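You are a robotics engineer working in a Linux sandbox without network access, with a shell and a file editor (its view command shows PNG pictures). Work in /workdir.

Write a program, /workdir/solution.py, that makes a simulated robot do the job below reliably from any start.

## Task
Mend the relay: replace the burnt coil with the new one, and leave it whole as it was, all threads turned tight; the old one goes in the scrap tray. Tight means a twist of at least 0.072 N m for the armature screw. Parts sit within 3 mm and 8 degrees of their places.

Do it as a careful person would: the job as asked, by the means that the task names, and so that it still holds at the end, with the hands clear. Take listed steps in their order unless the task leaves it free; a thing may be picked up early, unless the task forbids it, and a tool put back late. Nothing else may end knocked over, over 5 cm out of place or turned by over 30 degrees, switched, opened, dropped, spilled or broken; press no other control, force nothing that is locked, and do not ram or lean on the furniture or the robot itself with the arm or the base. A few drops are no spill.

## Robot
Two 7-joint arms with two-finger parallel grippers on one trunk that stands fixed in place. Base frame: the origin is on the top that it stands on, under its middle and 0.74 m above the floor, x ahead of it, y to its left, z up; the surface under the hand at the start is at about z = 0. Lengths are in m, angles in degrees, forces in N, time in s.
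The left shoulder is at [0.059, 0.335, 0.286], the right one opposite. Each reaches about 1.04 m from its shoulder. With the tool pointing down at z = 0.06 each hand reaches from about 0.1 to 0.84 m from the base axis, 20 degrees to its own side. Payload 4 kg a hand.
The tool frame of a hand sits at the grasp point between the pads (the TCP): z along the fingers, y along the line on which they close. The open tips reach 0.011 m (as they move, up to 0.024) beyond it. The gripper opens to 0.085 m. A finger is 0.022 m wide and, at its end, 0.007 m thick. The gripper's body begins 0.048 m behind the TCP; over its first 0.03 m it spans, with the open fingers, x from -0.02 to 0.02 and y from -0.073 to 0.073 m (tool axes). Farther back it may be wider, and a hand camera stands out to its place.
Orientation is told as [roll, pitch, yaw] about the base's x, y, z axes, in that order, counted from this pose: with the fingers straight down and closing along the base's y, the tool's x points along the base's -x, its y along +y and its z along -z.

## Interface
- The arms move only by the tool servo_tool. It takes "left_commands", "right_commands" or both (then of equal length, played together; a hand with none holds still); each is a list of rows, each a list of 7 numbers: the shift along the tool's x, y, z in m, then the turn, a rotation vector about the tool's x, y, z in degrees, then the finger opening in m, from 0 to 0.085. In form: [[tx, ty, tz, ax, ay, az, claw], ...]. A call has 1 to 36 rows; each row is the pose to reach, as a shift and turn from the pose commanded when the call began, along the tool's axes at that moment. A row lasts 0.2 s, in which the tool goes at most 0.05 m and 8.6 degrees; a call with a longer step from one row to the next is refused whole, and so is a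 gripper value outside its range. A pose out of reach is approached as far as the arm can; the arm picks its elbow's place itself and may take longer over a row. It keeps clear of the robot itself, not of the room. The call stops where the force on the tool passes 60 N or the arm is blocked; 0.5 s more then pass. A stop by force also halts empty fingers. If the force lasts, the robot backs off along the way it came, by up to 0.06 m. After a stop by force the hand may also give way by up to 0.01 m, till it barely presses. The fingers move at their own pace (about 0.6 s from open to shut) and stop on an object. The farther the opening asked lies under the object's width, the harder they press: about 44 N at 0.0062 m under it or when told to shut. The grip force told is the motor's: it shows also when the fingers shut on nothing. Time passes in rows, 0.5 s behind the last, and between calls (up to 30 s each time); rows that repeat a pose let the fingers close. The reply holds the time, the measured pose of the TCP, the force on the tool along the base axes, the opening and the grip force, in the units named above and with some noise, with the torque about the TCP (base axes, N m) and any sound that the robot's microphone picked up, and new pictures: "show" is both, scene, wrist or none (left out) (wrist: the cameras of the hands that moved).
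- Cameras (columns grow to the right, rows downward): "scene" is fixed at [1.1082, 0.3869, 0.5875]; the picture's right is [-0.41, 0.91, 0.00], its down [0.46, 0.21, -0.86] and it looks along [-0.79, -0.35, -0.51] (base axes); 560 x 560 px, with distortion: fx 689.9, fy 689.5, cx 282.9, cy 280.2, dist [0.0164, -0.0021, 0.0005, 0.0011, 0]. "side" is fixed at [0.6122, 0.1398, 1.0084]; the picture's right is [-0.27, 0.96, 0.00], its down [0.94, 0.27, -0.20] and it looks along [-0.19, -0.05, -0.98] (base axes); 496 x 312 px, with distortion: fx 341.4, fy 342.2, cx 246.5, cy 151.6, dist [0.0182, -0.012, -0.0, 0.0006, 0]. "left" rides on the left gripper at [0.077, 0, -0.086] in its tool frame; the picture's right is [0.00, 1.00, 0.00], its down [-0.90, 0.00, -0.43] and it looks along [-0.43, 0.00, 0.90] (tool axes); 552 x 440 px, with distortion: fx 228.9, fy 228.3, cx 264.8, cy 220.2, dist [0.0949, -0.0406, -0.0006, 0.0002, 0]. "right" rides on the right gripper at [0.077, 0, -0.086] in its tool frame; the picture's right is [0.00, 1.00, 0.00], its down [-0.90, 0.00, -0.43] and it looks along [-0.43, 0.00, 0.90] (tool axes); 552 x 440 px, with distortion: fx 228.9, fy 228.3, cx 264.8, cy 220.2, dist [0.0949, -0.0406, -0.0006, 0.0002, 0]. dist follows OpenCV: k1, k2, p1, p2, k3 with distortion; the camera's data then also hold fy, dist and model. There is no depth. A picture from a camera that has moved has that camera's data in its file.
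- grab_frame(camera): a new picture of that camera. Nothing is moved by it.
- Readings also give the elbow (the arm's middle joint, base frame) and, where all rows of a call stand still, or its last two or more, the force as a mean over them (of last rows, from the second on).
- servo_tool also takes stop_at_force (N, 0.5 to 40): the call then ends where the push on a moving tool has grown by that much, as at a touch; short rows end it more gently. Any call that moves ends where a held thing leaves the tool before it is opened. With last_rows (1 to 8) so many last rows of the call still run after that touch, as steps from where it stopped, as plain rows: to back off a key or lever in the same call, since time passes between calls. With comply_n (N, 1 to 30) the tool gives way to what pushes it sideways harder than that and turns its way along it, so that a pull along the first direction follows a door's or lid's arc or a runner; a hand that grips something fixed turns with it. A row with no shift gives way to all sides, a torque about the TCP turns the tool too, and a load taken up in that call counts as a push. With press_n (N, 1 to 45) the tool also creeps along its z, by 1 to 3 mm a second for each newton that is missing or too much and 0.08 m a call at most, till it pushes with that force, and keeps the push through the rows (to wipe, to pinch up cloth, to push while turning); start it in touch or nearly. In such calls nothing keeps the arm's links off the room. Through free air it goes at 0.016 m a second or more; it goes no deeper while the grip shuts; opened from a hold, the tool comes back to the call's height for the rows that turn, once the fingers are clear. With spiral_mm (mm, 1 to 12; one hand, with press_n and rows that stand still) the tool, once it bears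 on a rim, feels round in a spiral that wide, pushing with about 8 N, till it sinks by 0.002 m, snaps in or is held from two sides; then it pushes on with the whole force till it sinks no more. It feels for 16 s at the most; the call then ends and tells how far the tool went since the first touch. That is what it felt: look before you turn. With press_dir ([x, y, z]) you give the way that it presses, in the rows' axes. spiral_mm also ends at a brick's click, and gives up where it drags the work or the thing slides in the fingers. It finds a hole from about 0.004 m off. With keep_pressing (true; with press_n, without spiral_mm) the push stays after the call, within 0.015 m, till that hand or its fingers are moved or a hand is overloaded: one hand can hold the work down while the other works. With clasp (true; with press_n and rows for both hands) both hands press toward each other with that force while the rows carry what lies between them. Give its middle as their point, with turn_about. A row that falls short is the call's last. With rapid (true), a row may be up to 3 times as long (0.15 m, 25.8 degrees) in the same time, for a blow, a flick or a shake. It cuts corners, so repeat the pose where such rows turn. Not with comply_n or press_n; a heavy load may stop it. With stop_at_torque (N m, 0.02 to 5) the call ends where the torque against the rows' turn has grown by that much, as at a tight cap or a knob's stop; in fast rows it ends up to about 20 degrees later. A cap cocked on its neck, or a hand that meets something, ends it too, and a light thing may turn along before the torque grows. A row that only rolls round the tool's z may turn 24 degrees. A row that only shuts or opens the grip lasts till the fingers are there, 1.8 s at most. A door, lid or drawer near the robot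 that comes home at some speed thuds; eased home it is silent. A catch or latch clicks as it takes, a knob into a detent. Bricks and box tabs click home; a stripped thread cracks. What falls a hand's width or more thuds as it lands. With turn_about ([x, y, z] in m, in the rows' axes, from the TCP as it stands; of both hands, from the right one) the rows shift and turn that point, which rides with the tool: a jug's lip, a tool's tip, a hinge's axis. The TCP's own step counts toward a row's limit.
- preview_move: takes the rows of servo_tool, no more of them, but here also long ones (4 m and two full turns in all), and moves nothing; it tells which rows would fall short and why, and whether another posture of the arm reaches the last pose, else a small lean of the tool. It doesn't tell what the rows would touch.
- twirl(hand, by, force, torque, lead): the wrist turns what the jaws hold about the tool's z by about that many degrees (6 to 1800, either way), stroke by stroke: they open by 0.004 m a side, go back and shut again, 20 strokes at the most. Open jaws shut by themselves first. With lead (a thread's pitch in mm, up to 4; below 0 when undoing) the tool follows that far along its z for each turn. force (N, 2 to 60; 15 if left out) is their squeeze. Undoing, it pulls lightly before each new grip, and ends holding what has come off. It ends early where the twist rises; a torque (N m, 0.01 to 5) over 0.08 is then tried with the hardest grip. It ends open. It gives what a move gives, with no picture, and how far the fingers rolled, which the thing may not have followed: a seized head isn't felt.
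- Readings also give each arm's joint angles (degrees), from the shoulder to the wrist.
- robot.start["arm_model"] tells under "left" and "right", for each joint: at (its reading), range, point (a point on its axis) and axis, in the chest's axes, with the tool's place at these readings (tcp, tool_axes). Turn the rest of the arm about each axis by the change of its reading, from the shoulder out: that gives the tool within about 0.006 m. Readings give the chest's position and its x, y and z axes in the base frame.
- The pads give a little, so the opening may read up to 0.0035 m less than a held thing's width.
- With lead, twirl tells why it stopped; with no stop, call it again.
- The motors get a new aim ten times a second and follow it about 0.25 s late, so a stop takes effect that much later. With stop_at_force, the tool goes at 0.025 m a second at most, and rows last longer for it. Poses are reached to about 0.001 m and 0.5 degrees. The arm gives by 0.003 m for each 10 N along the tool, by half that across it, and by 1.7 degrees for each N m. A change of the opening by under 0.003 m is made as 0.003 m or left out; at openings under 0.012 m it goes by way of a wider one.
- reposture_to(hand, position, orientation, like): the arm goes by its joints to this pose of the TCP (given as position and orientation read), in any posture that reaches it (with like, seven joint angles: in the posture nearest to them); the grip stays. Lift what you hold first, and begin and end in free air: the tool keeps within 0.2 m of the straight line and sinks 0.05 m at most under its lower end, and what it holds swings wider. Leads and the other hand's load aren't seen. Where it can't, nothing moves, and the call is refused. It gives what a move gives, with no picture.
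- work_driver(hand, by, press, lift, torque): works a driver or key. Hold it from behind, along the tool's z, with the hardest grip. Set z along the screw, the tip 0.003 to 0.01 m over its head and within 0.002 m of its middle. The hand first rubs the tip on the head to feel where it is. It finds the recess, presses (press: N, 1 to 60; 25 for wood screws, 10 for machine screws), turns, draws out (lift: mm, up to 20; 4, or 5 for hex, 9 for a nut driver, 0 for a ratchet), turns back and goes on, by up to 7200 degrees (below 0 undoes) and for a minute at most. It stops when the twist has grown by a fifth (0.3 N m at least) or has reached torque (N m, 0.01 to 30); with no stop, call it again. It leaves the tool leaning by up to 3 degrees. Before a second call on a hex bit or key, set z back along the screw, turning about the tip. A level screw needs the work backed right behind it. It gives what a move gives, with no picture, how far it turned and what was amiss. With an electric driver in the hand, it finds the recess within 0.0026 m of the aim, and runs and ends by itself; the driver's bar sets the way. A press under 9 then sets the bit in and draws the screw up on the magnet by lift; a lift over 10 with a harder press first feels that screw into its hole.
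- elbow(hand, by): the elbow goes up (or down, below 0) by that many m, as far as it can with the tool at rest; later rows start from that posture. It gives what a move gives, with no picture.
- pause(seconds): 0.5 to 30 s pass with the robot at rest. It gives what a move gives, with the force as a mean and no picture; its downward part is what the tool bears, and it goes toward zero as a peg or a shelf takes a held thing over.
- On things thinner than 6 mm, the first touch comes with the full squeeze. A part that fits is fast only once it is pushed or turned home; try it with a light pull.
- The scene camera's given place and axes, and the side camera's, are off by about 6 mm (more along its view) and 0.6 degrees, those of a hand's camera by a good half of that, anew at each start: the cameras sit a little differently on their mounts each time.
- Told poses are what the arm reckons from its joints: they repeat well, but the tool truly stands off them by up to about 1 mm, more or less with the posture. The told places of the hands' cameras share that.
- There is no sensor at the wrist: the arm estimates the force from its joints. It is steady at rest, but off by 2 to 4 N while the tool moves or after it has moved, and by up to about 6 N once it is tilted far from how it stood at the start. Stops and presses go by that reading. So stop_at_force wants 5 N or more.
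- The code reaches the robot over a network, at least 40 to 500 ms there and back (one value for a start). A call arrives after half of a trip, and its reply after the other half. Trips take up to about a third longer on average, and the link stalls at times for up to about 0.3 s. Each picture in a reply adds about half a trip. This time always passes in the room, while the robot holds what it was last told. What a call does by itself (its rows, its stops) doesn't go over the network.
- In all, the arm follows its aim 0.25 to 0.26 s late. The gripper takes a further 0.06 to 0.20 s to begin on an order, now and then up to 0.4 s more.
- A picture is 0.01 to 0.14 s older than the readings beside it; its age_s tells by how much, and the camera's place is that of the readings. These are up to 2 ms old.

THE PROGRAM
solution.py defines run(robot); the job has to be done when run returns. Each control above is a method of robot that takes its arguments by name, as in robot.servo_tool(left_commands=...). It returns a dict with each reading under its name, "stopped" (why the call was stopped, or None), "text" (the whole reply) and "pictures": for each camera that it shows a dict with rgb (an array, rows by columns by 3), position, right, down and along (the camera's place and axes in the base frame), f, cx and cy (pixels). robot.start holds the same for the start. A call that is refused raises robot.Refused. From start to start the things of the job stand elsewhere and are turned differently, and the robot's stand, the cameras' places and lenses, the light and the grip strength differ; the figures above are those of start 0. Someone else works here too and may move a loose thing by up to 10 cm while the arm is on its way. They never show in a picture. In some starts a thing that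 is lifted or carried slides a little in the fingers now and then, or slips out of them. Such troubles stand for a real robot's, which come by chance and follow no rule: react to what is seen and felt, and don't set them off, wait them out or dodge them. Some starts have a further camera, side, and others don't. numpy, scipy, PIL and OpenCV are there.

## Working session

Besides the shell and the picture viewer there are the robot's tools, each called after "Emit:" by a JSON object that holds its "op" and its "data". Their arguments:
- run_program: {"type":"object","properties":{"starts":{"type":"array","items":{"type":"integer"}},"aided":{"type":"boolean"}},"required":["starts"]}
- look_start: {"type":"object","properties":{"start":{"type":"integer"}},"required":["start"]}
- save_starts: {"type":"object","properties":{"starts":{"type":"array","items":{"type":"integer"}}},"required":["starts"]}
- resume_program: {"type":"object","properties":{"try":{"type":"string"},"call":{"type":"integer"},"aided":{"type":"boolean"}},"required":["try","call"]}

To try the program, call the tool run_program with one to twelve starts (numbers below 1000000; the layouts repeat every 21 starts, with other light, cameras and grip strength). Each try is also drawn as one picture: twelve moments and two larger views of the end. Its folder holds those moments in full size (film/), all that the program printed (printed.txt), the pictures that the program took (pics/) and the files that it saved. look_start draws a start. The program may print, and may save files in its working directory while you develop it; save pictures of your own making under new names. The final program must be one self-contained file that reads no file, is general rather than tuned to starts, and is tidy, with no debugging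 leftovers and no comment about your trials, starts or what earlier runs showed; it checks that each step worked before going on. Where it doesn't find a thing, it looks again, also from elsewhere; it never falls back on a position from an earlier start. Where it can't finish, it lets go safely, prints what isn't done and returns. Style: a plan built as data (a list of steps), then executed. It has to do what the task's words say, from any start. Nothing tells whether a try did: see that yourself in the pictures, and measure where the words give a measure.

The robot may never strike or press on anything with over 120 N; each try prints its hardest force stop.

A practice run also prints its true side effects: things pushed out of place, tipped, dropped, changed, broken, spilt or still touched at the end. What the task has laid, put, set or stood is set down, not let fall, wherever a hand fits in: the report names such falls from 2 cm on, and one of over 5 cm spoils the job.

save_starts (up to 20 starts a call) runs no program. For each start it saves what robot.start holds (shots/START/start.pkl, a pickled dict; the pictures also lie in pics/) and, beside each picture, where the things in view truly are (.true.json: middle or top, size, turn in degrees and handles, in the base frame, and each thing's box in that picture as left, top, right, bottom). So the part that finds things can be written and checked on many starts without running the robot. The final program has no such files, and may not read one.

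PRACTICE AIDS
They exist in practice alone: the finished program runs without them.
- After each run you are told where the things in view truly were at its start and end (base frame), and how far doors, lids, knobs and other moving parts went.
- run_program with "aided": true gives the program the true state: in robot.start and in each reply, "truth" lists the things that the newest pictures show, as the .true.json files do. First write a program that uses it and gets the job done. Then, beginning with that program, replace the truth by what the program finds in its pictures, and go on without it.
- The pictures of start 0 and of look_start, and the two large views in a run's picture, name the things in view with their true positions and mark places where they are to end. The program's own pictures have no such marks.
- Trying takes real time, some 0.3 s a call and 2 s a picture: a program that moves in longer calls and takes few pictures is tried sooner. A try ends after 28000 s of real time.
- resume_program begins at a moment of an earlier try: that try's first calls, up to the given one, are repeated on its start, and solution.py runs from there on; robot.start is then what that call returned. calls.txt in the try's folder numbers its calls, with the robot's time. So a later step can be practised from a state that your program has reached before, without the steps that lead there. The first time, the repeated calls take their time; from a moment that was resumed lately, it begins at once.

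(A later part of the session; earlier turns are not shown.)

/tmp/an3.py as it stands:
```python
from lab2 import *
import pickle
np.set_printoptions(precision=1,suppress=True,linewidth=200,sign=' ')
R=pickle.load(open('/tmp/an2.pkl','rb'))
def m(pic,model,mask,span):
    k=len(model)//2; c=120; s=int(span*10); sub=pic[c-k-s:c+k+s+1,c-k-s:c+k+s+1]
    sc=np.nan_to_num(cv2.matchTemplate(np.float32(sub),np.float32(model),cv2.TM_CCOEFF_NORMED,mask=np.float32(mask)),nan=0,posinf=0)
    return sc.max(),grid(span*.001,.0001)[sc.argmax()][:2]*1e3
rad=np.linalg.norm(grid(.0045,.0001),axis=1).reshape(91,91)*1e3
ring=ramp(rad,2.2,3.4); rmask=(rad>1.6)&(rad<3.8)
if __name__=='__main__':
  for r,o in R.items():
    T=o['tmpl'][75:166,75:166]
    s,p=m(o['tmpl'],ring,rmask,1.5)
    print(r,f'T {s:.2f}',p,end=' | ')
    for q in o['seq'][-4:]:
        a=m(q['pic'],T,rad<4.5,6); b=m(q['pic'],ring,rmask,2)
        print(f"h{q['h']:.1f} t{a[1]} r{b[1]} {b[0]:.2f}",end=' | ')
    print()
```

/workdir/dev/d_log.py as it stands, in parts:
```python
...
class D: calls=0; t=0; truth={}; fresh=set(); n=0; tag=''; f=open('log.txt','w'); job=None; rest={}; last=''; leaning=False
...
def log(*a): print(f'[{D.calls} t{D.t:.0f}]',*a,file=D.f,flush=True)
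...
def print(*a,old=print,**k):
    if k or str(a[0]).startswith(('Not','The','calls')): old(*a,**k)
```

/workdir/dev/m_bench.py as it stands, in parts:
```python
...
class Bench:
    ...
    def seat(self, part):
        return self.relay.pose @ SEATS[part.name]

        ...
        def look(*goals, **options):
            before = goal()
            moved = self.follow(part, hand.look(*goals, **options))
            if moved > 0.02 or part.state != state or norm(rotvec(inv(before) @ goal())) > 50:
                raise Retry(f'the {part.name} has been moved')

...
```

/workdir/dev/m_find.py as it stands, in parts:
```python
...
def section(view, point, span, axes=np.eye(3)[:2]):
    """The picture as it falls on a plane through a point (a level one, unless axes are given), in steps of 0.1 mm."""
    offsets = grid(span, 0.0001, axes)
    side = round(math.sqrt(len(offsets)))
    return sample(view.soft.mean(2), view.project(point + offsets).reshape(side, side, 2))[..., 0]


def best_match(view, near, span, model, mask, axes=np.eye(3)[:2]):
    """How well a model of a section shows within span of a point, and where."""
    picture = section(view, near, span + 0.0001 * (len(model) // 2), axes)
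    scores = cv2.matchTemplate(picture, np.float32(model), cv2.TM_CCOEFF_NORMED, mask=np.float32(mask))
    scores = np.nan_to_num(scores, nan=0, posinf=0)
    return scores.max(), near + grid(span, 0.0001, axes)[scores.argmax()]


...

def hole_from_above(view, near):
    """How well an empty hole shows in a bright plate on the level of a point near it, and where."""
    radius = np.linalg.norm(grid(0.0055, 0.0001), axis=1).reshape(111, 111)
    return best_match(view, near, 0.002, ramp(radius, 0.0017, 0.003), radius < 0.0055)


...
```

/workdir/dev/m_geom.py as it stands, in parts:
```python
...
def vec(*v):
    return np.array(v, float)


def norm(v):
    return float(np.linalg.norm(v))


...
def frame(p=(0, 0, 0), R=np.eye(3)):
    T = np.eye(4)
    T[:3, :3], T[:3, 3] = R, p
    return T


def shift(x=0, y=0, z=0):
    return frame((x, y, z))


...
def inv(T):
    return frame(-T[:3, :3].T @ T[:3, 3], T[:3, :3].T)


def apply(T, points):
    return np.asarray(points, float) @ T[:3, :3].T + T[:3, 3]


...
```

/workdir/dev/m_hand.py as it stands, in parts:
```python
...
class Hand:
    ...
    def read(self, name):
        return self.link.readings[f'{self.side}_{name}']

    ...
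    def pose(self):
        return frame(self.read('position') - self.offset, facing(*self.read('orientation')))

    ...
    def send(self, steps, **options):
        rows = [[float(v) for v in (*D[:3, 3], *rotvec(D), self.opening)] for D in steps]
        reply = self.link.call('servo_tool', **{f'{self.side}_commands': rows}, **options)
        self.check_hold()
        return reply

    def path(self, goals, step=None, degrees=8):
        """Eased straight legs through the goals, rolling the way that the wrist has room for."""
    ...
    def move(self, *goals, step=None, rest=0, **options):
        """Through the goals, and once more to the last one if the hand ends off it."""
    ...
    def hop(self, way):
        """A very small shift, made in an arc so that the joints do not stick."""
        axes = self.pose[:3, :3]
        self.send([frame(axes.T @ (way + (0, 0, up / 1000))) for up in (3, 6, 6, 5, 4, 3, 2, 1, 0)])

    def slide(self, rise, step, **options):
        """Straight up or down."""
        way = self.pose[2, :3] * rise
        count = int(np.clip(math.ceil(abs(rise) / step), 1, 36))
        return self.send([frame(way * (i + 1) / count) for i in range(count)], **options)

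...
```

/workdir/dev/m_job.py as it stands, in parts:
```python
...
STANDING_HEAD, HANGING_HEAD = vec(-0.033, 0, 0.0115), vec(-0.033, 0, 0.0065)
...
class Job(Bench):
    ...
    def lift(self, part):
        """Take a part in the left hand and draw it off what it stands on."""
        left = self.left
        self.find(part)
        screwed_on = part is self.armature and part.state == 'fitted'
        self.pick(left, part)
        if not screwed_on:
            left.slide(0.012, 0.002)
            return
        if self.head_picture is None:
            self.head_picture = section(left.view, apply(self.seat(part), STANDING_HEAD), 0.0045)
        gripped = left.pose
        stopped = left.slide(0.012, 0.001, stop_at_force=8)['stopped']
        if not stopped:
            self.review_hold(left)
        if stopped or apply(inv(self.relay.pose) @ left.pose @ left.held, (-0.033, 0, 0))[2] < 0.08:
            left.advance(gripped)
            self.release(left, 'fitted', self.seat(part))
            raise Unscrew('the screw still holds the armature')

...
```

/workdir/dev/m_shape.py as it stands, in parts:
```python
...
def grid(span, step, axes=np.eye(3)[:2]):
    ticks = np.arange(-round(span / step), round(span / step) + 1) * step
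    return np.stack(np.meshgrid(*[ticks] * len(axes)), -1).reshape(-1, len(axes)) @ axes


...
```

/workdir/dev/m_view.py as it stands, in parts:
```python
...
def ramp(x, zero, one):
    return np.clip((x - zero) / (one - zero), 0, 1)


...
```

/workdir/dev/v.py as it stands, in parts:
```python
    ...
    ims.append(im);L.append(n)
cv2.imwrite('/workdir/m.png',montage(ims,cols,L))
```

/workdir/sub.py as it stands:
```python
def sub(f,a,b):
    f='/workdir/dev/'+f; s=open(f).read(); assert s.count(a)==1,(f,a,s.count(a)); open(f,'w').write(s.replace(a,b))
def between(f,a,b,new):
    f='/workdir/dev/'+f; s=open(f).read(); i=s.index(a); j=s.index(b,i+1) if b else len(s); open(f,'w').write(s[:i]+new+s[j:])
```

```bash
cd /workdir; for r in 047_start73 054_start97; do echo == $r; grep " head \|TROUBLE\|SCREW\|SLIDE.*armature\|lower arm" runs/$r/log.txt | grep -v stroke | cut -c1-150 | head -44; tail -3 runs/$r/printed.txt; done
```

```text
== 047_start73
[267 t756] TROUBLE Retry the left hand fell short of its goal ['ready_coil:1576', 'set_aside:1566', 'lift:1546', 'pick:1371', 'look:1354', 'look:365',
[273 t775] TROUBLE Retry the new coil has been moved ['ready_coil:1576', 'set_aside:1566', 'lift:1546', 'pick:1371', 'look:1356']
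[280 t797] TROUBLE Retry the left hand fell short of its goal ['ready_coil:1576', 'set_aside:1566', 'lift:1546', 'pick:1371', 'look:1354', 'look:365',
[335 t932]  lower armature 0.2 [545.9 189.8] q [ 12.  47.  -6.  94.   6.  40. 159.] err [ 0.88 -0.3  -1.05] yaw 0.0 tilt 0/0
[394 t1100] SCREW [0.513, 0.194, 0.005] tilt 58
[400 t1114]  head 093_head_off 0.47 off [-5.3 -0.1] to hole [-5.57  0.22  3.8 ] true [0.36 3.94] [0.083, 0.099] 58
[402 t1118]  head 094_head_off 0.46 off [-5.3 -0.2] to hole [-4.57 -0.18  4.1 ] true [1.36 3.94] [0.083, 0.1] 58
[404 t1122]  head 095_head_off 0.45 off [-5.4  0.3] to hole [-5.57  0.22  4.2 ] true [0.36 2.94] [0.083, 0.1] 58
[406 t1126]  head 096_head_off 0.44 off [-5.4  0.3] to hole [-5.57  0.22  1.2 ] true [0.36 2.94] [0.08, 0.097] 58
[408 t1130]  head 097_head_off 0.43 off [-5.5  0.2] to hole [-5.77  0.22  0.  ] true [0.36 2.94] [0.079, 0.095] 58
[409 t1132]  lower armature 0.0 [508.   69.1] q [ 25.  41.  -8.  88.   7.  52. 146.] err [-0.23 -0.79 -1.24] yaw -0.0 tilt 0/0
[410 t1134]  head 098_head_off 0.39 off [-5.3  1.5] to hole [-5.17  1.02  0.  ] true [0.36 2.94] [0.074, 0.091] 58
[528 t1428]  lower armature -0.0 [505.5 210.1] q [ 10.  43.  -7. 103.   8.  35. 158.] err [ 0.85  0.07 -1.23] yaw 0.3 tilt 0/0
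[531 t1433] TROUBLE Retry the screw does not stand in its hole ['tighten_screw:2031']
[550 t1476]  head 132_head_off 0.42 off [-5.5  0.2] to hole [-5.33 -0.05  3.94] true [0.36 2.94] [0.083, 0.099] 58
[552 t1480]  head 133_head_off 0.44 off [-5.5  0.2] to hole [-5.53 -0.05  1.14] true [0.36 2.94] [0.08, 0.096] 58
[554 t1483]  head 134_head_off 0.43 off [-5.8  0.2] to hole [-5.73 -0.15  0.  ] true [0.36 2.94] [0.078, 0.095] 58
[558 t1490]  lower armature 0.1 [508.5  69.7] q [ 25.  41.  -9.  88.   8.  52. 145.] err [-0.02 -0.22 -1.14] yaw 0.3 tilt 0/0
[559 t1492]  head 135_head_off 0.43 off [-4.8  1.5] to hole [-4.43  1.55  0.  ] true [1.36 2.94] [0.074, 0.091] 58
[722 t1909]  lower armature -0.3 [505.3 210. ] q [ 10.  43.  -7. 103.   8.  35. 158.] err [ 0.26  0.02 -1.54] yaw -0.2 tilt 0/0
[725 t1914] TROUBLE Retry the screw does not stand in its hole ['tighten_screw:2031']
[744 t1959]  head 177_head_off 0.41 off [4.4 3.2] to hole [4.35 2.7  3.38] true [0.36 2.94] [0.083, 0.099] 57
[746 t1963]  head 178_head_off 0.42 off [-5.9  3.8] to hole [-5.95  3.9   4.18] true [0.36 2.94] [0.083, 0.1] 57
[748 t1967]  head 179_head_off 0.40 off [4.3 3.2] to hole [4.05 3.4  1.08] true [0.36 3.94] [0.08, 0.097] 57
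[750 t1970]  head 180_head_off 0.41 off [3.7 3.1] to hole [3.68 2.91 0.  ] true [0.36 2.94] [0.078, 0.094] 57
[751 t1973]  lower armature 0.1 [508.2  69.5] q [ 24.  41.  -9.  88.   8.  52. 144.] err [-0.28 -0.41 -1.14] yaw 0.5 tilt 0/0
[752 t1974]  head 181_head_off 0.42 off [-4.9  1.7] to hole [-4.79  1.47  0.  ] true [0.36 2.94] [0.074, 0.091] 58
[874 t2275]  lower armature 0.4 [506.2 210. ] q [ 10.  43.  -7. 103.   8.  34. 158.] err [ 0.31  0.01 -0.84] yaw -0.4 tilt 0/0
[877 t2281] TROUBLE Retry the screw does not stand in its hole ['tighten_screw:2031']
[896 t2324]  head 215_head_off 0.38 off [-4.1  1.6] to hole [-3.72  1.77  4.37] true [0.36 3.94] [0.081, 0.097] 57
[898 t2329]  head 216_head_off 0.41 off [-1.2  1.1] to hole [-0.92  1.17  4.67] true [0.36 3.94] [0.081, 0.097] 57
[900 t2332]  head 217_head_off 0.41 off [-4.   1.6] to hole [-4.12  1.47  0.77] true [0.36 2.94] [0.077, 0.094] 57
[902 t2336]  head 218_head_off 0.41 off [-4.1  1.5] to hole [-4.12  1.47  0.  ] true [0.36 2.94] [0.076, 0.093] 57
[904 t2340]  lower armature 3.0 [507.4  69.7] q [ 24.  41. -10.  87.   8.  53. 144.] err [ 0.48 -0.16  0.8 ] yaw -0.4 tilt 1/2
[905 t2341]  head 219_head_off 0.46 off [-4.5  1.5] to hole [-4.66  1.38  0.  ] true [0.36 2.94] [0.074, 0.091] 57
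[1007 t2590] TROUBLE Slipped the driver slipped from the right hand ['tighten_screw:2029', 'return_driver:1946', 'travel:275', 'check_hold:210']
[1151 t2951]  lower armature -0.1 [505.3 209.3] q [ 11.  43.  -6. 103.   8.  34. 158.] err [ 0.53 -0.69 -1.34] yaw 0.2 tilt 0/0
[1154 t2957] TROUBLE Retry the screw does not stand in its hole ['tighten_screw:2031']
[1171 t2996]  head 286_head_off 0.44 off [-3.1  1.7] to hole [-2.93  1.32  3.6 ] true [0.36 2.94] [0.083, 0.099] 57
[1173 t3000]  head 287_head_off 0.44 off [-3.1  1.8] to hole [-3.33  1.72  4.1 ] true [0.36 2.94] [0.083, 0.1] 57
[1175 t3004]  head 288_head_off 0.43 off [-5.4  0.4] to hole [-5.63  0.42  1.4 ] true [0.36 2.94] [0.081, 0.097] 57
[1177 t3007]  head 289_head_off 0.43 off [-5.8  0.4] to hole [-5.83  0.42  0.  ] true [0.36 3.94] [0.078, 0.095] 57
[1178 t3009]  lower armature 0.2 [507.6  69.7] q [ 23.  41. -12.  88.  10.  52. 142.] err [-0.29 -0.17 -1.04] yaw -0.3 tilt 0/0
[1179 t3011]  head 290_head_off 0.43 off [-5.   1.8] to hole [-4.93  1.72  0.  ] true [0.36 2.94] [0.074, 0.091] 57
Not done: tighten the armature screw; put the screwdriver back again; snap the cover on; take the hands clear
calls 2611 time 6568.9
== 054_start97
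[314 t748] SLIDE relay armature left [ -1.85  13.1  114.97] belief [ 5.75  0.   19.69] yaw -171.0 tilt 0 z 0.007
[314 t748] SCREW [0.501, 0.142, 0.005] tilt 55
[314 t748] TROUBLE Slipped the armature slipped from the left hand ['set_aside:1602', 'set_down:1522', 'bring:1455', 'hover:1446', 'carry:1442', 'move
[345 t842]  lower armature 1.4 [546.1 189.9] q [ 14.  46.  -4.  94.   6.  40. 159.] err [0.57 0.23 2.77] yaw 0.0 tilt 1/2
[405 t974]  head 093_head_off 0.45 off [-5.9  3.9] to hole [-5.55  3.83  4.14] true [-0.95  2.55] [0.082, 0.1] 58
[407 t977]  head 094_head_off 0.44 off [-6.   4.1] to hole [-6.45  4.13  4.34] true [-1.95  2.55] [0.082, 0.1] 58
[409 t981]  head 095_head_off 0.43 off [-5.9  4.1] to hole [-5.45  4.33  3.84] true [-0.95  2.55] [0.082, 0.1] 58
[411 t984]  head 096_head_off 0.45 off [-5.9  4.1] to hole [-5.55  4.03  3.64] true [-0.95  2.55] [0.082, 0.099] 58
[413 t987]  head 097_head_off 0.46 off [-6.   4.1] to hole [-6.45  3.53  4.24] true [-1.95  2.55] [0.082, 0.1] 58
[415 t991]  head 098_head_off 0.42 off [-5.9  4.1] to hole [-6.05  4.63  3.34] true [-0.95  3.55] [0.081, 0.099] 58
[417 t994]  head 099_head_off 0.44 off [-5.9  3.9] to hole [-6.05  3.63  4.04] true [-0.95  2.55] [0.082, 0.1] 58
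[418 t996] SLIDE relay armature left [ 6.28 -0.6  23.38] belief [ 6.1   0.   18.49] yaw 180.0 tilt 5 z 0.089
[419 t998]  head 100_head_off 0.40 off [-6.   0.9] to hole [-5.75  1.03  3.44] true [-0.95  2.55] [0.076, 0.094] 58
[421 t1000]  head 101_head_off 0.39 off [-6.   0.9] to hole [-5.78  1.13  1.09] true [-0.95  2.55] [0.074, 0.092] 58
[423 t1003]  head 102_head_off 0.37 off [-6.  1.] to hole [-5.82  1.13  1.05] true [-0.95  2.55] [0.074, 0.092] 58
[424 t1004]  lower armature 5.9 [508.3  70.4] q [ 26.  40.  -7.  87.   6.  53. 146.] err [0.14 0.5  5.23] yaw -0.3 tilt 0/4
[425 t1005]  head 103_head_off 0.37 off [-6.  1.] to hole [-5.95  1.19  1.14] true [-0.95  2.55] [0.074, 0.092] 58
[426 t1008] TROUBLE Retry the armature does not lie on its posts with the screw standing in its hole ['fit_armature:1797', 'lay_armature_on:1821']
[435 t1024]  lower armature 1.7 [507.4 210.5] q [  9.  44.  -8.  99.   7.  41. 159.] err [0.32 0.42 3.02] yaw 0.1 tilt 0/1
[456 t1060]  head 111_head_off 0.47 off [-6.   4.3] to hole [-6.06  4.    4.03] true [-0.95  2.55] [0.082, 0.1] 59
[458 t1063]  head 112_head_off 0.45 off [-6.   4.4] to hole [-6.06  4.2   4.73] true [-0.95  2.55] [0.083, 0.101] 59
[460 t1066]  head 113_head_off 0.49 off [-6.   4.4] to hole [-6.16  4.5   0.53] true [-1.95  2.55] [0.079, 0.097] 59
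[462 t1068]  head 114_head_off 0.49 off [-6.   4.4] to hole [-6.16  4.5   0.53] true [-1.95  2.55] [0.079, 0.097] 59
[463 t1071]  lower armature 0.3 [508.2  69.9] q [ 24.  40.  -9.  88.   7.  52. 144.] err [ 0.12 -0.15  1.61] yaw -0.2 tilt 0/0
[464 t1072]  head 115_head_off 0.31 off [-0.4  0.7] to hole [-0.23  0.2   0.  ] true [-0.95  2.55] [0.074, 0.091] 59
[576 t1317] SCREW [0.501, 0.215, 0.007] tilt 180
[582 t1331]  lower armature -0.0 [480.7 284.3] q [ 42.  52.  56. 112. -58.  50. -43.] err [-0.24 -1.5   1.32] yaw -0.2 tilt 0/0
[585 t1335] TROUBLE Retry the screw does not stand in its hole ['tighten_screw:2085']
[601 t1372]  lower armature 0.3 [508.1  70.2] q [  62.   52.   60.   90.  -48.   68. -172.] err [-1.08  0.1   1.62] yaw 0.0 tilt 0/0
[622 t1418] SCREW [0.466, 0.197, 0.004] tilt 74
[656 t1495] SCREW [0.475, 0.07, 0.082] tilt 0
[903 t2038] TROUBLE Slipped the driver slipped from the right hand ['return_driver:2001', 'bring:1455', 'hover:1446', 'carry:1442', 'move:254', 'play:
[943 t2118] TROUBLE Retry the cover is not where it was ['fit_cover:1832', 'lift:1581', 'pick:1400', 'look:1389', 'follow:1247']
The relay is mended.
calls 980 time 2211.4
```

```bash
cd /workdir; cat > /tmp/an4.py <<'E'
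import sys; sys.path.insert(0,'/tmp')
from an3 import *
G=grid(.0045,.0001).reshape(91,91,3)*1e3; X,Y=G[...,0],G[...,1]
rows=[];tiles=[]
for r,o in R.items():
    T=o['tmpl'][75:166,75:166]
    ins=[q for q in o['seq'][-3:] if q['h']<5.2]
    t=np.mean([m(q['pic'],T,rad<4.5,6)[1] for q in ins],0) if ins else vec(9,9)
    if norm(t)>2: continue
    rr=np.mean([m(q['pic'],ring,rmask,2)[1] for q in ins],0)
    tc=m(o['tmpl'],ring,rmask,1.5)[1]
    s,h=m(o['hover'],ramp(rad,2,3.2),(rad<4.2)&(X<-.8),1.5)
    print(r,'t',t,'r',rr,'t+c',t+tc,f'hole {s:.2f}',h,'ray',o['hray']*1e3,round(o['yaw']))
    rows.append([*t,*rr,*(t+tc),*h,s])
    im=cv2.cvtColor(cv2.normalize(o['hover'][60:181,60:181],None,0,255,cv2.NORM_MINMAX).astype(np.uint8),8); cv2.circle(im,(60+int(round(h[0]*10)),60+int(round(h[1]*10))),26,(0,0,255),1); cv2.putText(im,r,(2,12),0,.4,(0,255,255)); tiles.append(im)
A=np.array(rows); np.set_printoptions(precision=2)
print(A.mean(0),A.std(0)); ok=A[:,-1]>.9; print(ok.sum())
for k in (0,2,4): d=(A[:,k:k+2]-A[:,6:8])[ok]; print(d.mean(0),d.std(0),A[ok,k:k+2].std(0))
while len(tiles)%10: tiles.append(tiles[0]*0)
cv2.imwrite('/workdir/m.png',np.vstack([np.hstack(tiles[i:i+10]) for i in range(0,len(tiles),10)]))
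E
./py /tmp/an4.py
```

```text
044/63 t [ 0.1 -0.1] r [ 0.3  0.1] t+c [ 0.5  0.2] hole 0.96 [ 0.7  0.1] ray [  41.6   -2.  -137.6] 0
044/64 t [ 0.7 -0.5] r [ 1.  0.] t+c [ 1. -0.] hole 0.95 [ 0.1  0.1] ray [  41.9    0.1 -142.9] 0
044/65 t [ 0.2  0.3] r [ 0.7 -0.2] t+c [ 0.6 -0.1] hole 0.97 [ 0.3  0. ] ray [  43.5    1.9 -139.7] 0
044/68 t [ 0.4 -0.2] r [ 0.7 -0.2] t+c [ 0.7 -0.2] hole 0.97 [ 0.5 -0.3] ray [  37.4   -2.8 -130. ] 0
044/69 t [ 0.3  0.4] r [ 0.4  0.5] t+c [ 0.4  0.4] hole 0.95 [ 0.3 -0.1] ray [  48.5    2.4 -139.3] 0
044/70 t [ 0.1  0.1] r [-0.5  0.3] t+c [-0.3  0.2] hole 0.98 [-0.6 -0.1] ray [  42.4   -1.  -139.9] 0
044/71 t [ 0.2 -0.1] r [ 1.   0.3] t+c [ 1.   0.3] hole 0.96 [ 0.8 -0.3] ray [  42.3    1.1 -137.4] 0
044/72 t [-0.6 -0.2] r [ 0.6 -0.3] t+c [ 0.8 -0.4] hole 0.95 [ 0.6  0. ] ray [  38.6    1.4 -140.3] 0
047/66 t [ 0.1  0.3] r [ 0.5  0.2] t+c [ 0.5  0.2] hole 0.95 [ 0.5 -0.1] ray [  39.4   -2.6 -144.5] 0
047/74 t [ 0.2  0. ] r [ 0.6  0. ] t+c [ 0.6  0.2] hole 0.98 [ 0.5  0.1] ray [  43.5    4.5 -137.3] 0
047/75 t [ 0.3 -0.2] r [ 0.6  0.3] t+c [ 0.6  0.2] hole 0.97 [ 0.5  0.2] ray [  39.9    0.5 -139.3] 0
047/76 t [-0.1  0. ] r [ 0.6 -0.1] t+c [ 0.6  0.2] hole 0.97 [ 0.4  0.2] ray [  44.     1.6 -143.6] 0
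047/77 t [-0.1 -0.7] r [ 0.3 -0.4] t+c [ 0.5 -0.2] hole 0.97 [ 0.4 -0.2] ray [  39.8   -0.4 -138.7] 0
047/78 t [ 0.6  0. ] r [ 0.7  0.1] t+c [ 0.7 -0.1] hole 0.97 [ 0.4  0.3] ray [  40.5   -4.8 -140.6] 0
047/79 t [-0.3 -0.2] r [ 0.4 -0.1] t+c [ 0.4 -0.1] hole 0.98 [ 0.3 -0.2] ray [  44.8   -5.1 -141.4] 0
047/81 t [ 0.4 -0.4] r [ 0.2  0.1] t+c [ 0.2  0.1] hole 0.95 [ 0.5 -0.2] ray [  46.6   -3.  -143. ] 0
047/88 t [-0.1  0.2] r [ 0.3  0.1] t+c [ 0.4  0. ] hole 0.98 [ 0.2  0. ] ray [  46.    -0.2 -142.9] 0
051/101 t [ 0.1  0.1] r [ 0.3  0. ] t+c [ 0.3  0. ] hole 0.99 [ 0.   0.1] ray [  42.     0.8 -142.1] 0
051/82 t [-0.2 -0.1] r [ 0.1 -0.1] t+c [ 0.  -0.2] hole 0.99 [ 0.1  0.1] ray [  42.5   -2.9 -146. ] 0
051/84 t [ 0.  -0.1] r [-0.4 -0.1] t+c [-0.3 -0.2] hole 0.98 [-0.2 -0.2] ray [  47.4   -1.3 -147.4] 0
051/85 t [ 0.5  0.1] r [ 0.8 -0.2] t+c [ 0.8 -0.2] hole 0.97 [ 0.4 -0.1] ray [  45.6   -3.1 -145.3] 0
051/86 t [-0.2  0.3] r [ 0.1  0.1] t+c [ 0.  -0.1] hole 0.94 [ 0.3  0.3] ray [  44.8   -1.9 -144.1] 0
051/88 t [ 0.1 -0.1] r [ 0.3  0. ] t+c [ 0.4  0.2] hole 0.97 [ 0.2 -0.1] ray [  44.8   -0.8 -142.8] 0
051/89 t [-0.6  0.2] r [ 0.4  0.2] t+c [ 0.4  0.4] hole 0.99 [ 0.2  0.4] ray [  41.8    1.2 -146.8] 0
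051/90 t [ 0.3  0.2] r [ 0.6  0.2] t+c [ 0.6  0.2] hole 0.97 [ 0.4 -0.1] ray [  46.5    1.1 -142.8] 0
051/91 t [ 0.1 -0.5] r [ 0.4 -0.6] t+c [ 0.6 -0.3] hole 0.97 [ 0.3 -0.2] ray [  45.2    1.  -144.7] 0
051/92 t [-0.5 -0.3] r [ 0.3 -0.1] t+c [ 0.4  0. ] hole 0.97 [ 0.3 -0.2] ray [  40.1    1.4 -138. ] 0
051/93 t [ 0.2 -0.2] r [ 0.2 -0.5] t+c [ 0.5 -0.3] hole 0.97 [ 0.3 -0.3] ray [  43.3   -1.7 -144.6] 0
054/100 t [ 0.   0.4] r [ 0.4  0.1] t+c [ 0.3  0. ] hole 0.96 [ 0.3 -0.1] ray [  43.8   -2.6 -143.8] 0
054/102 t [-0.1 -0.4] r [ 0.2 -0.4] t+c [ 0.4 -0.3] hole 0.97 [ 0.3 -0.5] ray [  44.8   -2.6 -136.6] 0
054/103 t [ 0.2  0.1] r [ 0.6 -0.2] t+c [ 0.6 -0.1] hole 0.91 [-0.3 -0.1] ray [  41.8    0.8 -148. ] 0
054/105 t [-0.3  0.1] r [ 0.2  0.1] t+c [ 0.4  0.1] hole 0.96 [ 0.3  0.2] ray [  43.4    0.8 -141. ] 0
054/106 t [-0.2 -0.3] r [ 0.2 -0.6] t+c [ 0.4 -0.4] hole 0.95 [ 0.  -0.8] ray [  40.7   -0.3 -138.2] 0
054/109 t [-0.1 -0.7] r [ 0.4 -0.4] t+c [ 0.4 -0.2] hole 0.97 [ 0.3 -0.3] ray [  43.6   -2.  -142.6] 0
054/87 t [ 0.2  0.4] r [ 0.2 -0.1] t+c [ 0.2 -0. ] hole 0.99 [ 0.1 -0.2] ray [  46.8    0.9 -147.8] 0
054/95 t [ 0.3 -0.5] r [ 0.5 -0.8] t+c [ 0.8 -0.9] hole 0.97 [ 0.3 -0.6] ray [  43.1   -2.9 -139.3] 0
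054/96 t [ 0.3 -0.2] r [ 0.8 -0.1] t+c [ 0.8 -0.1] hole 0.97 [ 0.6  0.1] ray [  39.5    2.7 -140.4] 0
054/98 t [-0.6 -0.1] r [ 0.   0.3] t+c [-0.1 -0.1] hole 0.98 [ 0.1  0. ] ray [  39.3    1.6 -139.2] 0
054/99 t [ 0.4 -0.4] r [ 0.6 -0.2] t+c [ 0.8 -0.2] hole 0.99 [ 0.5 -0.3] ray [  46.4   -1.5 -136.7] 0
[ 0.06 -0.08  0.39 -0.06  0.44 -0.05  0.29 -0.09  0.97] [ 0.3   0.27  0.3   0.27  0.29  0.24  0.26  0.24  0.02]
39
[-0.23  0.01] [ 0.37  0.27] [ 0.3   0.27]
[ 0.1   0.02] [ 0.24  0.23] [ 0.3   0.27]
[ 0.15  0.04] [ 0.24  0.23] [ 0.29  0.24]
```

View /workdir/m.png

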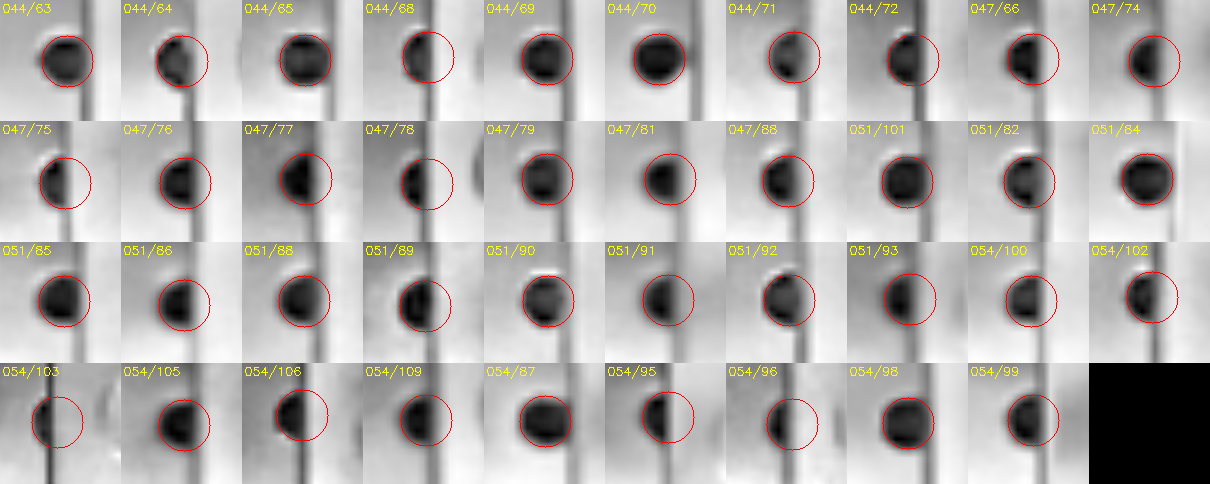

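```bash
cd /workdir; cat > /tmp/an5.py <<'E'
import sys; sys.path.insert(0,'/tmp')
from an3 import *
G=grid(.0045,.0001).reshape(91,91,3)*1e3; X,Y=G[...,0],G[...,1]
rows=[]
for r,o in R.items():
    T=o['tmpl'][75:166,75:166]; tc=m(o['tmpl'],ring,rmask,1.5)[1]; s,h=m(o['hover'],ramp(rad,2,3.2),(rad<4.2)&(X<-.8),1.5)
    k=next(i for i,q in enumerate(o['seq']) if q['h']<7.2); a,b=o['seq'][k-1],o['seq'][k]
    if a['tilt']>20: continue
    ta,tb=[m(q['pic'],T,rad<4.5,6)[1] for q in(a,b)]; ra=m(a['pic'],ring,rmask,2)[1]
    drift=b['near']-a['near']; e=(ta+tc+ra)/2-h-(.12,0)
    print(r,k,'drift',drift,'aimerr',e,f'{norm(e):.2f} with drift {norm(e+drift):.2f}','pushed',tb-ta-drift,f'{norm(tb-ta-drift):.1f}','ring-tmpl',ra-ta-tc,'in plate',ta+tc-a['near'],'tilt',a['tilt'])
    rows.append([*drift,*e,*(ra-ta-tc)])
A=np.array(rows); np.set_printoptions(precision=2); print(A.mean(0),A.std(0))
E
./py /tmp/an5.py
```

```text
044/63 2 drift [-0.3  0.3] aimerr [-0.6 -0.1] 0.58 with drift 0.89 pushed [ 0.3 -0.1] 0.3 ring-tmpl [-0.1 -0.2] in plate [-0.4  1. ] tilt 0
044/64 1 drift [ 0.2 -0.1] aimerr [-0.1  0.5] 0.46 with drift 0.36 pushed [ 0.5 -0.5] 0.7 ring-tmpl [ 0.1  0.1] in plate [ 0.  0.] tilt 1
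044/65 5 drift [ 0.1 -0.1] aimerr [-0.1 -0.5] 0.47 with drift 0.55 pushed [ 0.  0.] 0.0 ring-tmpl [ 0.  -0.1] in plate [ 0.6  0.1] tilt 0
044/68 4 drift [-0.1  0.3] aimerr [-0.4  0.1] 0.38 with drift 0.62 pushed [ 0.2  0.1] 0.2 ring-tmpl [ 0.1  0. ] in plate [-0.3  0.6] tilt 0
044/69 2 drift [-0.3  0.3] aimerr [-0.2 -0.1] 0.24 with drift 0.57 pushed [-0. -0.] 0.0 ring-tmpl [ 0.  0.] in plate [ 0.2  0. ] tilt 0
044/70 5 drift [ 0.   0.2] aimerr [-0.1  0. ] 0.07 with drift 0.21 pushed [ 0.3  0.7] 0.8 ring-tmpl [-0.1  0. ] in plate [-0.1  0.4] tilt 0
044/71 5 drift [ 0.  0.] aimerr [-0.4  0.7] 0.77 with drift 0.77 pushed [ 0.4 -0.3] 0.5 ring-tmpl [-0.2 -0.1] in plate [ 0.3  0.9] tilt 0
044/72 2 drift [ 0.2 -0.1] aimerr [ 0.5 -0.2] 0.50 with drift 0.72 pushed [-0.8 -0. ] 0.8 ring-tmpl [-0.2 -0.1] in plate [ 0.3  0.8] tilt 0
047/66 6 drift [ 0.2  0. ] aimerr [-0.   0.1] 0.10 with drift 0.21 pushed [ 0.  0.] 0.0 ring-tmpl [-0.2  0. ] in plate [ 1.1 -0.1] tilt 0
047/74 2 drift [-0.1  0.2] aimerr [-0.2  0.2] 0.30 with drift 0.51 pushed [ 0.4 -0.5] 0.6 ring-tmpl [ 0.  -0.2] in plate [ 0.5  0.2] tilt 1
047/75 3 drift [ 0.   0.2] aimerr [-0.2  0. ] 0.18 with drift 0.30 pushed [ 0.2 -0.2] 0.3 ring-tmpl [ 0.1  0.1] in plate [ 0.7 -0.4] tilt 1
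047/76 1 drift [ 0.1  0.2] aimerr [ 0.1  0. ] 0.14 with drift 0.34 pushed [ 0. -0.] 0.0 ring-tmpl [-0.1 -0.1] in plate [ 0.8  0.2] tilt 0
047/77 6 drift [ 0.   0.2] aimerr [-0.2  0.3] 0.37 with drift 0.55 pushed [-1.3  1. ] 1.6 ring-tmpl [-0.2 -0.2] in plate [ 1.1  0.2] tilt 0
047/78 1 drift [-0.  -0.1] aimerr [-0.3 -0.2] 0.38 with drift 0.44 pushed [ 0.9 -0. ] 0.9 ring-tmpl [ 0.  0.] in plate [-0.1  0. ] tilt 0
047/79 4 drift [-0.1  0.4] aimerr [ 0.3  0.6] 0.62 with drift 0.97 pushed [-0.2 -0.5] 0.5 ring-tmpl [ 0.   0.1] in plate [ 0.5 -0.2] tilt 0
047/81 6 drift [-0.1  0. ] aimerr [-0.5  0.7] 0.83 with drift 0.90 pushed [ 0.3 -0.1] 0.3 ring-tmpl [ 0.2 -0.1] in plate [-0.1 -0.7] tilt 0
047/88 2 drift [ 0.1  0. ] aimerr [ 0.  -0.2] 0.15 with drift 0.20 pushed [ 0.  0.] 0.0 ring-tmpl [-0.3 -0.1] in plate [ 0.7  0.1] tilt 0
051/101 3 drift [-0.1  0.1] aimerr [ 0.2 -0.2] 0.27 with drift 0.13 pushed [-0. -0.] 0.0 ring-tmpl [ 0.  0.] in plate [ 0.1 -0.7] tilt 0
051/82 3 drift [-0.2  0.1] aimerr [ 0.1  0.1] 0.13 with drift 0.23 pushed [ 0.1 -0.2] 0.2 ring-tmpl [ 0.2 -0. ] in plate [ 0.6 -0.3] tilt 0
051/84 7 drift [-0.3  0.3] aimerr [-0.2  0.2] 0.30 with drift 0.72 pushed [ 0.3 -0.4] 0.5 ring-tmpl [ 0.  0.] in plate [-0.4  0.6] tilt 0
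051/85 7 drift [ 0.1 -0.1] aimerr [-0.2 -0.1] 0.24 with drift 0.23 pushed [ 0.1 -0.1] 0.1 ring-tmpl [-0.2  0. ] in plate [ 0.1  0.1] tilt 1
051/86 3 drift [-0.2  0.2] aimerr [-0.2 -0.5] 0.48 with drift 0.45 pushed [-0. -0.] 0.0 ring-tmpl [-0.1  0.3] in plate [-0.1  0.2] tilt 0
051/88 5 drift [-0.1 -0.1] aimerr [-0.3  0.3] 0.44 with drift 0.50 pushed [ 0.3  0. ] 0.3 ring-tmpl [-0.2  0. ] in plate [-0.4 -0.1] tilt 0
051/89 4 drift [-0.2  0. ] aimerr [ 0.6 -0.2] 0.63 with drift 0.45 pushed [-0.  0.] 0.0 ring-tmpl [ 0.  -0.1] in plate [ 0.2  1.1] tilt 0
051/90 2 drift [-0.2  0.2] aimerr [-0.4  0.2] 0.40 with drift 0.67 pushed [ 0.8  0.2] 0.8 ring-tmpl [ 0.1  0.1] in plate [-0.2 -0. ] tilt 0
051/91 5 drift [-0.1  0. ] aimerr [ 0.2  0.2] 0.31 with drift 0.26 pushed [-0.1 -0.8] 0.8 ring-tmpl [-0.2 -0.3] in plate [-0.1  0.7] tilt 0
051/92 3 drift [-0.2  0. ] aimerr [ 0.4  0.6] 0.70 with drift 0.60 pushed [-0.5 -0.4] 0.6 ring-tmpl [-0.1 -0.1] in plate [ 0.7 -0.2] tilt 1
051/93 2 drift [-0.   0.1] aimerr [-0.3  0.2] 0.35 with drift 0.43 pushed [ 0.2 -0.1] 0.3 ring-tmpl [-0.4 -0.1] in plate [-0.4  0.8] tilt 0
051/94 6 drift [-0.1 -0.2] aimerr [ 0.1 -0.4] 0.41 with drift 0.60 pushed [-1.6  1.3] 2.1 ring-tmpl [ 0.  0.] in plate [-0.4 -0.7] tilt 1
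054/100 5 drift [-0.2  0. ] aimerr [ 0.1 -0.2] 0.26 with drift 0.28 pushed [-0.  0.] 0.0 ring-tmpl [-0.   0.1] in plate [-0.6 -0.1] tilt 1
054/102 2 drift [-0.1  0.4] aimerr [ 0.2  0.7] 0.67 with drift 1.05 pushed [-0.  -0.1] 0.1 ring-tmpl [ 0.   0.1] in plate [ 0.5  0.8] tilt 0
054/103 6 drift [ 0.   0.2] aimerr [ 0.5 -0.1] 0.50 with drift 0.48 pushed [ 0.1 -0. ] 0.1 ring-tmpl [ 0.  -0.1] in plate [-0.6  0.4] tilt 0
054/105 2 drift [-0.2 -0.2] aimerr [ 0.1 -0.2] 0.26 with drift 0.47 pushed [-0.5  0.4] 0.6 ring-tmpl [ 0.   0.1] in plate [-0.2 -0.4] tilt 1
054/106 4 drift [-0. -0.] aimerr [ 0.7  0.8] 1.08 with drift 1.06 pushed [-0.1 -0.1] 0.1 ring-tmpl [-0.1  0. ] in plate [ 0.2  0.6] tilt 0
054/109 2 drift [ 0.   0.2] aimerr [ 0.2  0.8] 0.83 with drift 1.03 pushed [-0.2 -0.8] 0.8 ring-tmpl [ 0.1  0. ] in plate [-0.7  0.5] tilt 0
054/87 2 drift [-0.2  0.2] aimerr [-0.3 -0.2] 0.34 with drift 0.47 pushed [ 0.6  0.5] 0.8 ring-tmpl [-0.1  0. ] in plate [ 0.4  0.3] tilt 0
054/95 3 drift [-0.3  0.2] aimerr [-0.2  0. ] 0.22 with drift 0.56 pushed [ 0.9 -0.4] 1.0 ring-tmpl [ 0. -0.] in plate [-1.   0.7] tilt 0
054/96 5 drift [-0.1 -0. ] aimerr [-0.5  0.1] 0.52 with drift 0.66 pushed [ 0.8 -0.2] 0.9 ring-tmpl [ 0.  -0.1] in plate [-0.4  0. ] tilt 0
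054/98 2 drift [ 0.1 -0. ] aimerr [ 0.2  0.3] 0.38 with drift 0.47 pushed [-0.4 -0.1] 0.4 ring-tmpl [ 0.1  0.4] in plate [ 0.5  0.2] tilt 1
054/99 5 drift [ 0.1  0.1] aimerr [-0.4  0.7] 0.79 with drift 0.83 pushed [-0.  -0.5] 0.5 ring-tmpl [-0.3  0. ] in plate [ 1.2  0.8] tilt 0
[-0.07  0.09 -0.05  0.12 -0.05 -0.01] [ 0.14  0.16  0.31  0.34  0.13  0.13]
```

```bash
cd /workdir; cp -r dev /tmp/dev_bak_058; cat > /tmp/e1.py <<'E'
from sub import *
sub('m_find.py','''def hole_from_above(view, near):
    """How well an empty hole shows in a bright plate on the level of a point near it, and where."""
''','''def head_section(view, near):
    """A section of the screw's head that shows near a point, centred on the bright rim round its recess."""
    radius = np.linalg.norm(grid(0.004, 0.0001), axis=1).reshape(81, 81)
    _, middle = best_match(view, near, 0.0015, ramp(radius, 0.0022, 0.0034), abs(radius - 0.0027) < 0.0011)
    return section(view, middle, 0.0045)


def hole_from_above(view, near):
    """How well an empty hole shows in a bright plate on the level of a point near it, and where."""
''')
sub('m_job.py',"section(left.view, apply(self.seat(part), STANDING_HEAD), 0.0045)","head_section(left.view, apply(self.seat(part), STANDING_HEAD))")
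E
./py /tmp/e1.py
cat > dev/x_unjam.py <<'E'
def go(job):
    left=job.left; S='armature screw'; seat=job.seat(job.armature); hole=apply(seat,STANDING_HEAD)
    goal=seat@inv(left.held); rng=np.random.default_rng(SEED)
    v=left.look(); near=apply(job.armature.pose,HANGING_HEAD); job.head_picture=head_section(v,near)
    left.move(shift(z=.014)@goal,step=.003)
    v=left.look(seat@shift(.011,0,.014)@inv(left.held),step=.003); sc,h=hole_from_above(v,apply(seat,(-.033,0,0))); hole[:2]=h[:2]
    left.move(shift(z=.014)@goal,shift(z=.009)@goal,step=.003,rest=1)
    def show():
        v=left.look(); near=apply(job.armature.pose,HANGING_HEAD); near[2]=max(near[2],hole[2])
        disc=np.linalg.norm(grid(0.0045,0.0001),axis=1).reshape(91,91)<0.0045
        sc,head=best_match(v,near,.009,job.head_picture,disc); t=D.truth[S]
        return dict(n=v.name[:3],sc=sc,inp=(head-near)[:2]*1e3,to=(head-hole)[:2]*1e3,z=(left.pose-goal)[2,3]*1e3,hand=(left.pose-goal)[:2,3]*1e3,
                    true=(vec(*t['centre'])-near)[:2]*1e3,foot=t['foot_top_z'][0]*1e3,tilt=t['tilt'],F=np.round(left.read('wrist_force')),at=D.truth['relay armature']['tilt'])
    def txt(s): return f"{s['n']} z{s['z']:.1f} to{s['to'].round(1)} in{s['inp'].round(1)} true{s['true'].round(0)} f{s['foot']:.0f} t{s['tilt']}/{s['at']} s{s['sc']:.2f} F{s['F']}"
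    def aim(want,tol,n=8):
        for _ in range(n):
            s=show()
            if norm(want-s['to'])<tol and abs(s['z']-9.2)<1: break
            left.hop(vec(*((want-s['to'])*.0008),goal[2,3]+.0092-left.pose[2,3]))
        return s
    def to(h,step=.0005): left.slide(goal[2,3]+h-left.pose[2,3],step)
    for i in range(N):
        a=rng.uniform(0,6.283); r=RADII[i%len(RADII)]; step=STEPS[(i//len(RADII))%len(STEPS)]
        s0=aim(vec(math.cos(a),math.sin(a))*r,.35,4); to(.0058,step); s=show()
        log('TRY',i,step,txt(s0),'\n      | '+txt(s),f"jump {norm(s['inp']-s0['inp']):.1f}")
        to(.0092,.001)
        for k in range(4):
            if norm(s['inp'])<2.5: break
            s=aim(np.zeros(2),.35); log('      | aim',txt(s)); to(DEPTH); s=show(); log('      | down',txt(s))
            way=left.pose[:3,:3].T@vec(*s['inp']*.001,0)
            for part in (.5,.5):
                rep=left.send([frame(way*part*(j+1)/6) for j in range(6)],stop_at_force=15); s=show(); log('      | drag',bool(rep['stopped']),txt(s))
            to(.0092,.001); s=show(); log('      | up',txt(s))
        if norm(s['inp'])>=2.5 or s['tilt']>20: log('JAM'); break
SEED,N,RADII,STEPS,DEPTH=1,10,(.8,1.3),(.0005,),.0052
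E
./mkx 054/98 343 x_unjam.py
```

```text
2311 solution.py
smoke ok
```

Emit:
{"op": "resume_program", "data": {"try": "054_start98", "call": 343, "aided": true}}

```text
start 98: the program ran to its end; ended at 1053 s after 163 calls; force stops 0; side effects: relay armature is still touched; picture: runs/059_start98/film.png
truly, at the start (base frame, m): coil middle [0.624, 0.076, 0.021], turned 51.0 degrees; relay armature middle [0.502, 0.07, 0.084], turned 180.0 degrees; armature screw middle [0.475, 0.07, 0.077], turned 180.0 degrees; relay cover middle [0.5, 0.07, 0.06], turned 180.0 degrees; burnt coil middle [0.506, 0.07, 0.053], turned 180.0 degrees; scrap tray top [0.288, -0.022, 0.004], turned -164.0 degrees; leaflet middle [0.458, -0.235, 0.133], turned -175.0 degrees; scrap tray middle [0.288, -0.022, 0.015], turned -164.0 degrees
truly, at the end (base frame, m): coil middle [0.506, 0.07, 0.053], turned -1.0 degrees; relay armature middle [0.501, 0.07, 0.088], turned -180.0 degrees; armature screw middle [0.364, 0.048, 0.004], turned -144.0 degrees; relay cover middle [0.619, 0.269, 0.036], turned 180.0 degrees; burnt coil middle [0.303, -0.019, 0.025], turned -164.0 degrees; scrap tray top [0.288, -0.023, 0.004], turned -164.0 degrees; scrap tray middle [0.288, -0.023, 0.015], turned -164.0 degrees; kitting board middle [0.78, 0.03, 0.008], turned 180.0 degrees; leaflet middle [0.458, -0.235, 0.133], turned -175.0 degrees; cross screwdriver middle [0.155, 0.168, 0.015], turned 24.0 degrees
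calls 163 time 1053.1
```

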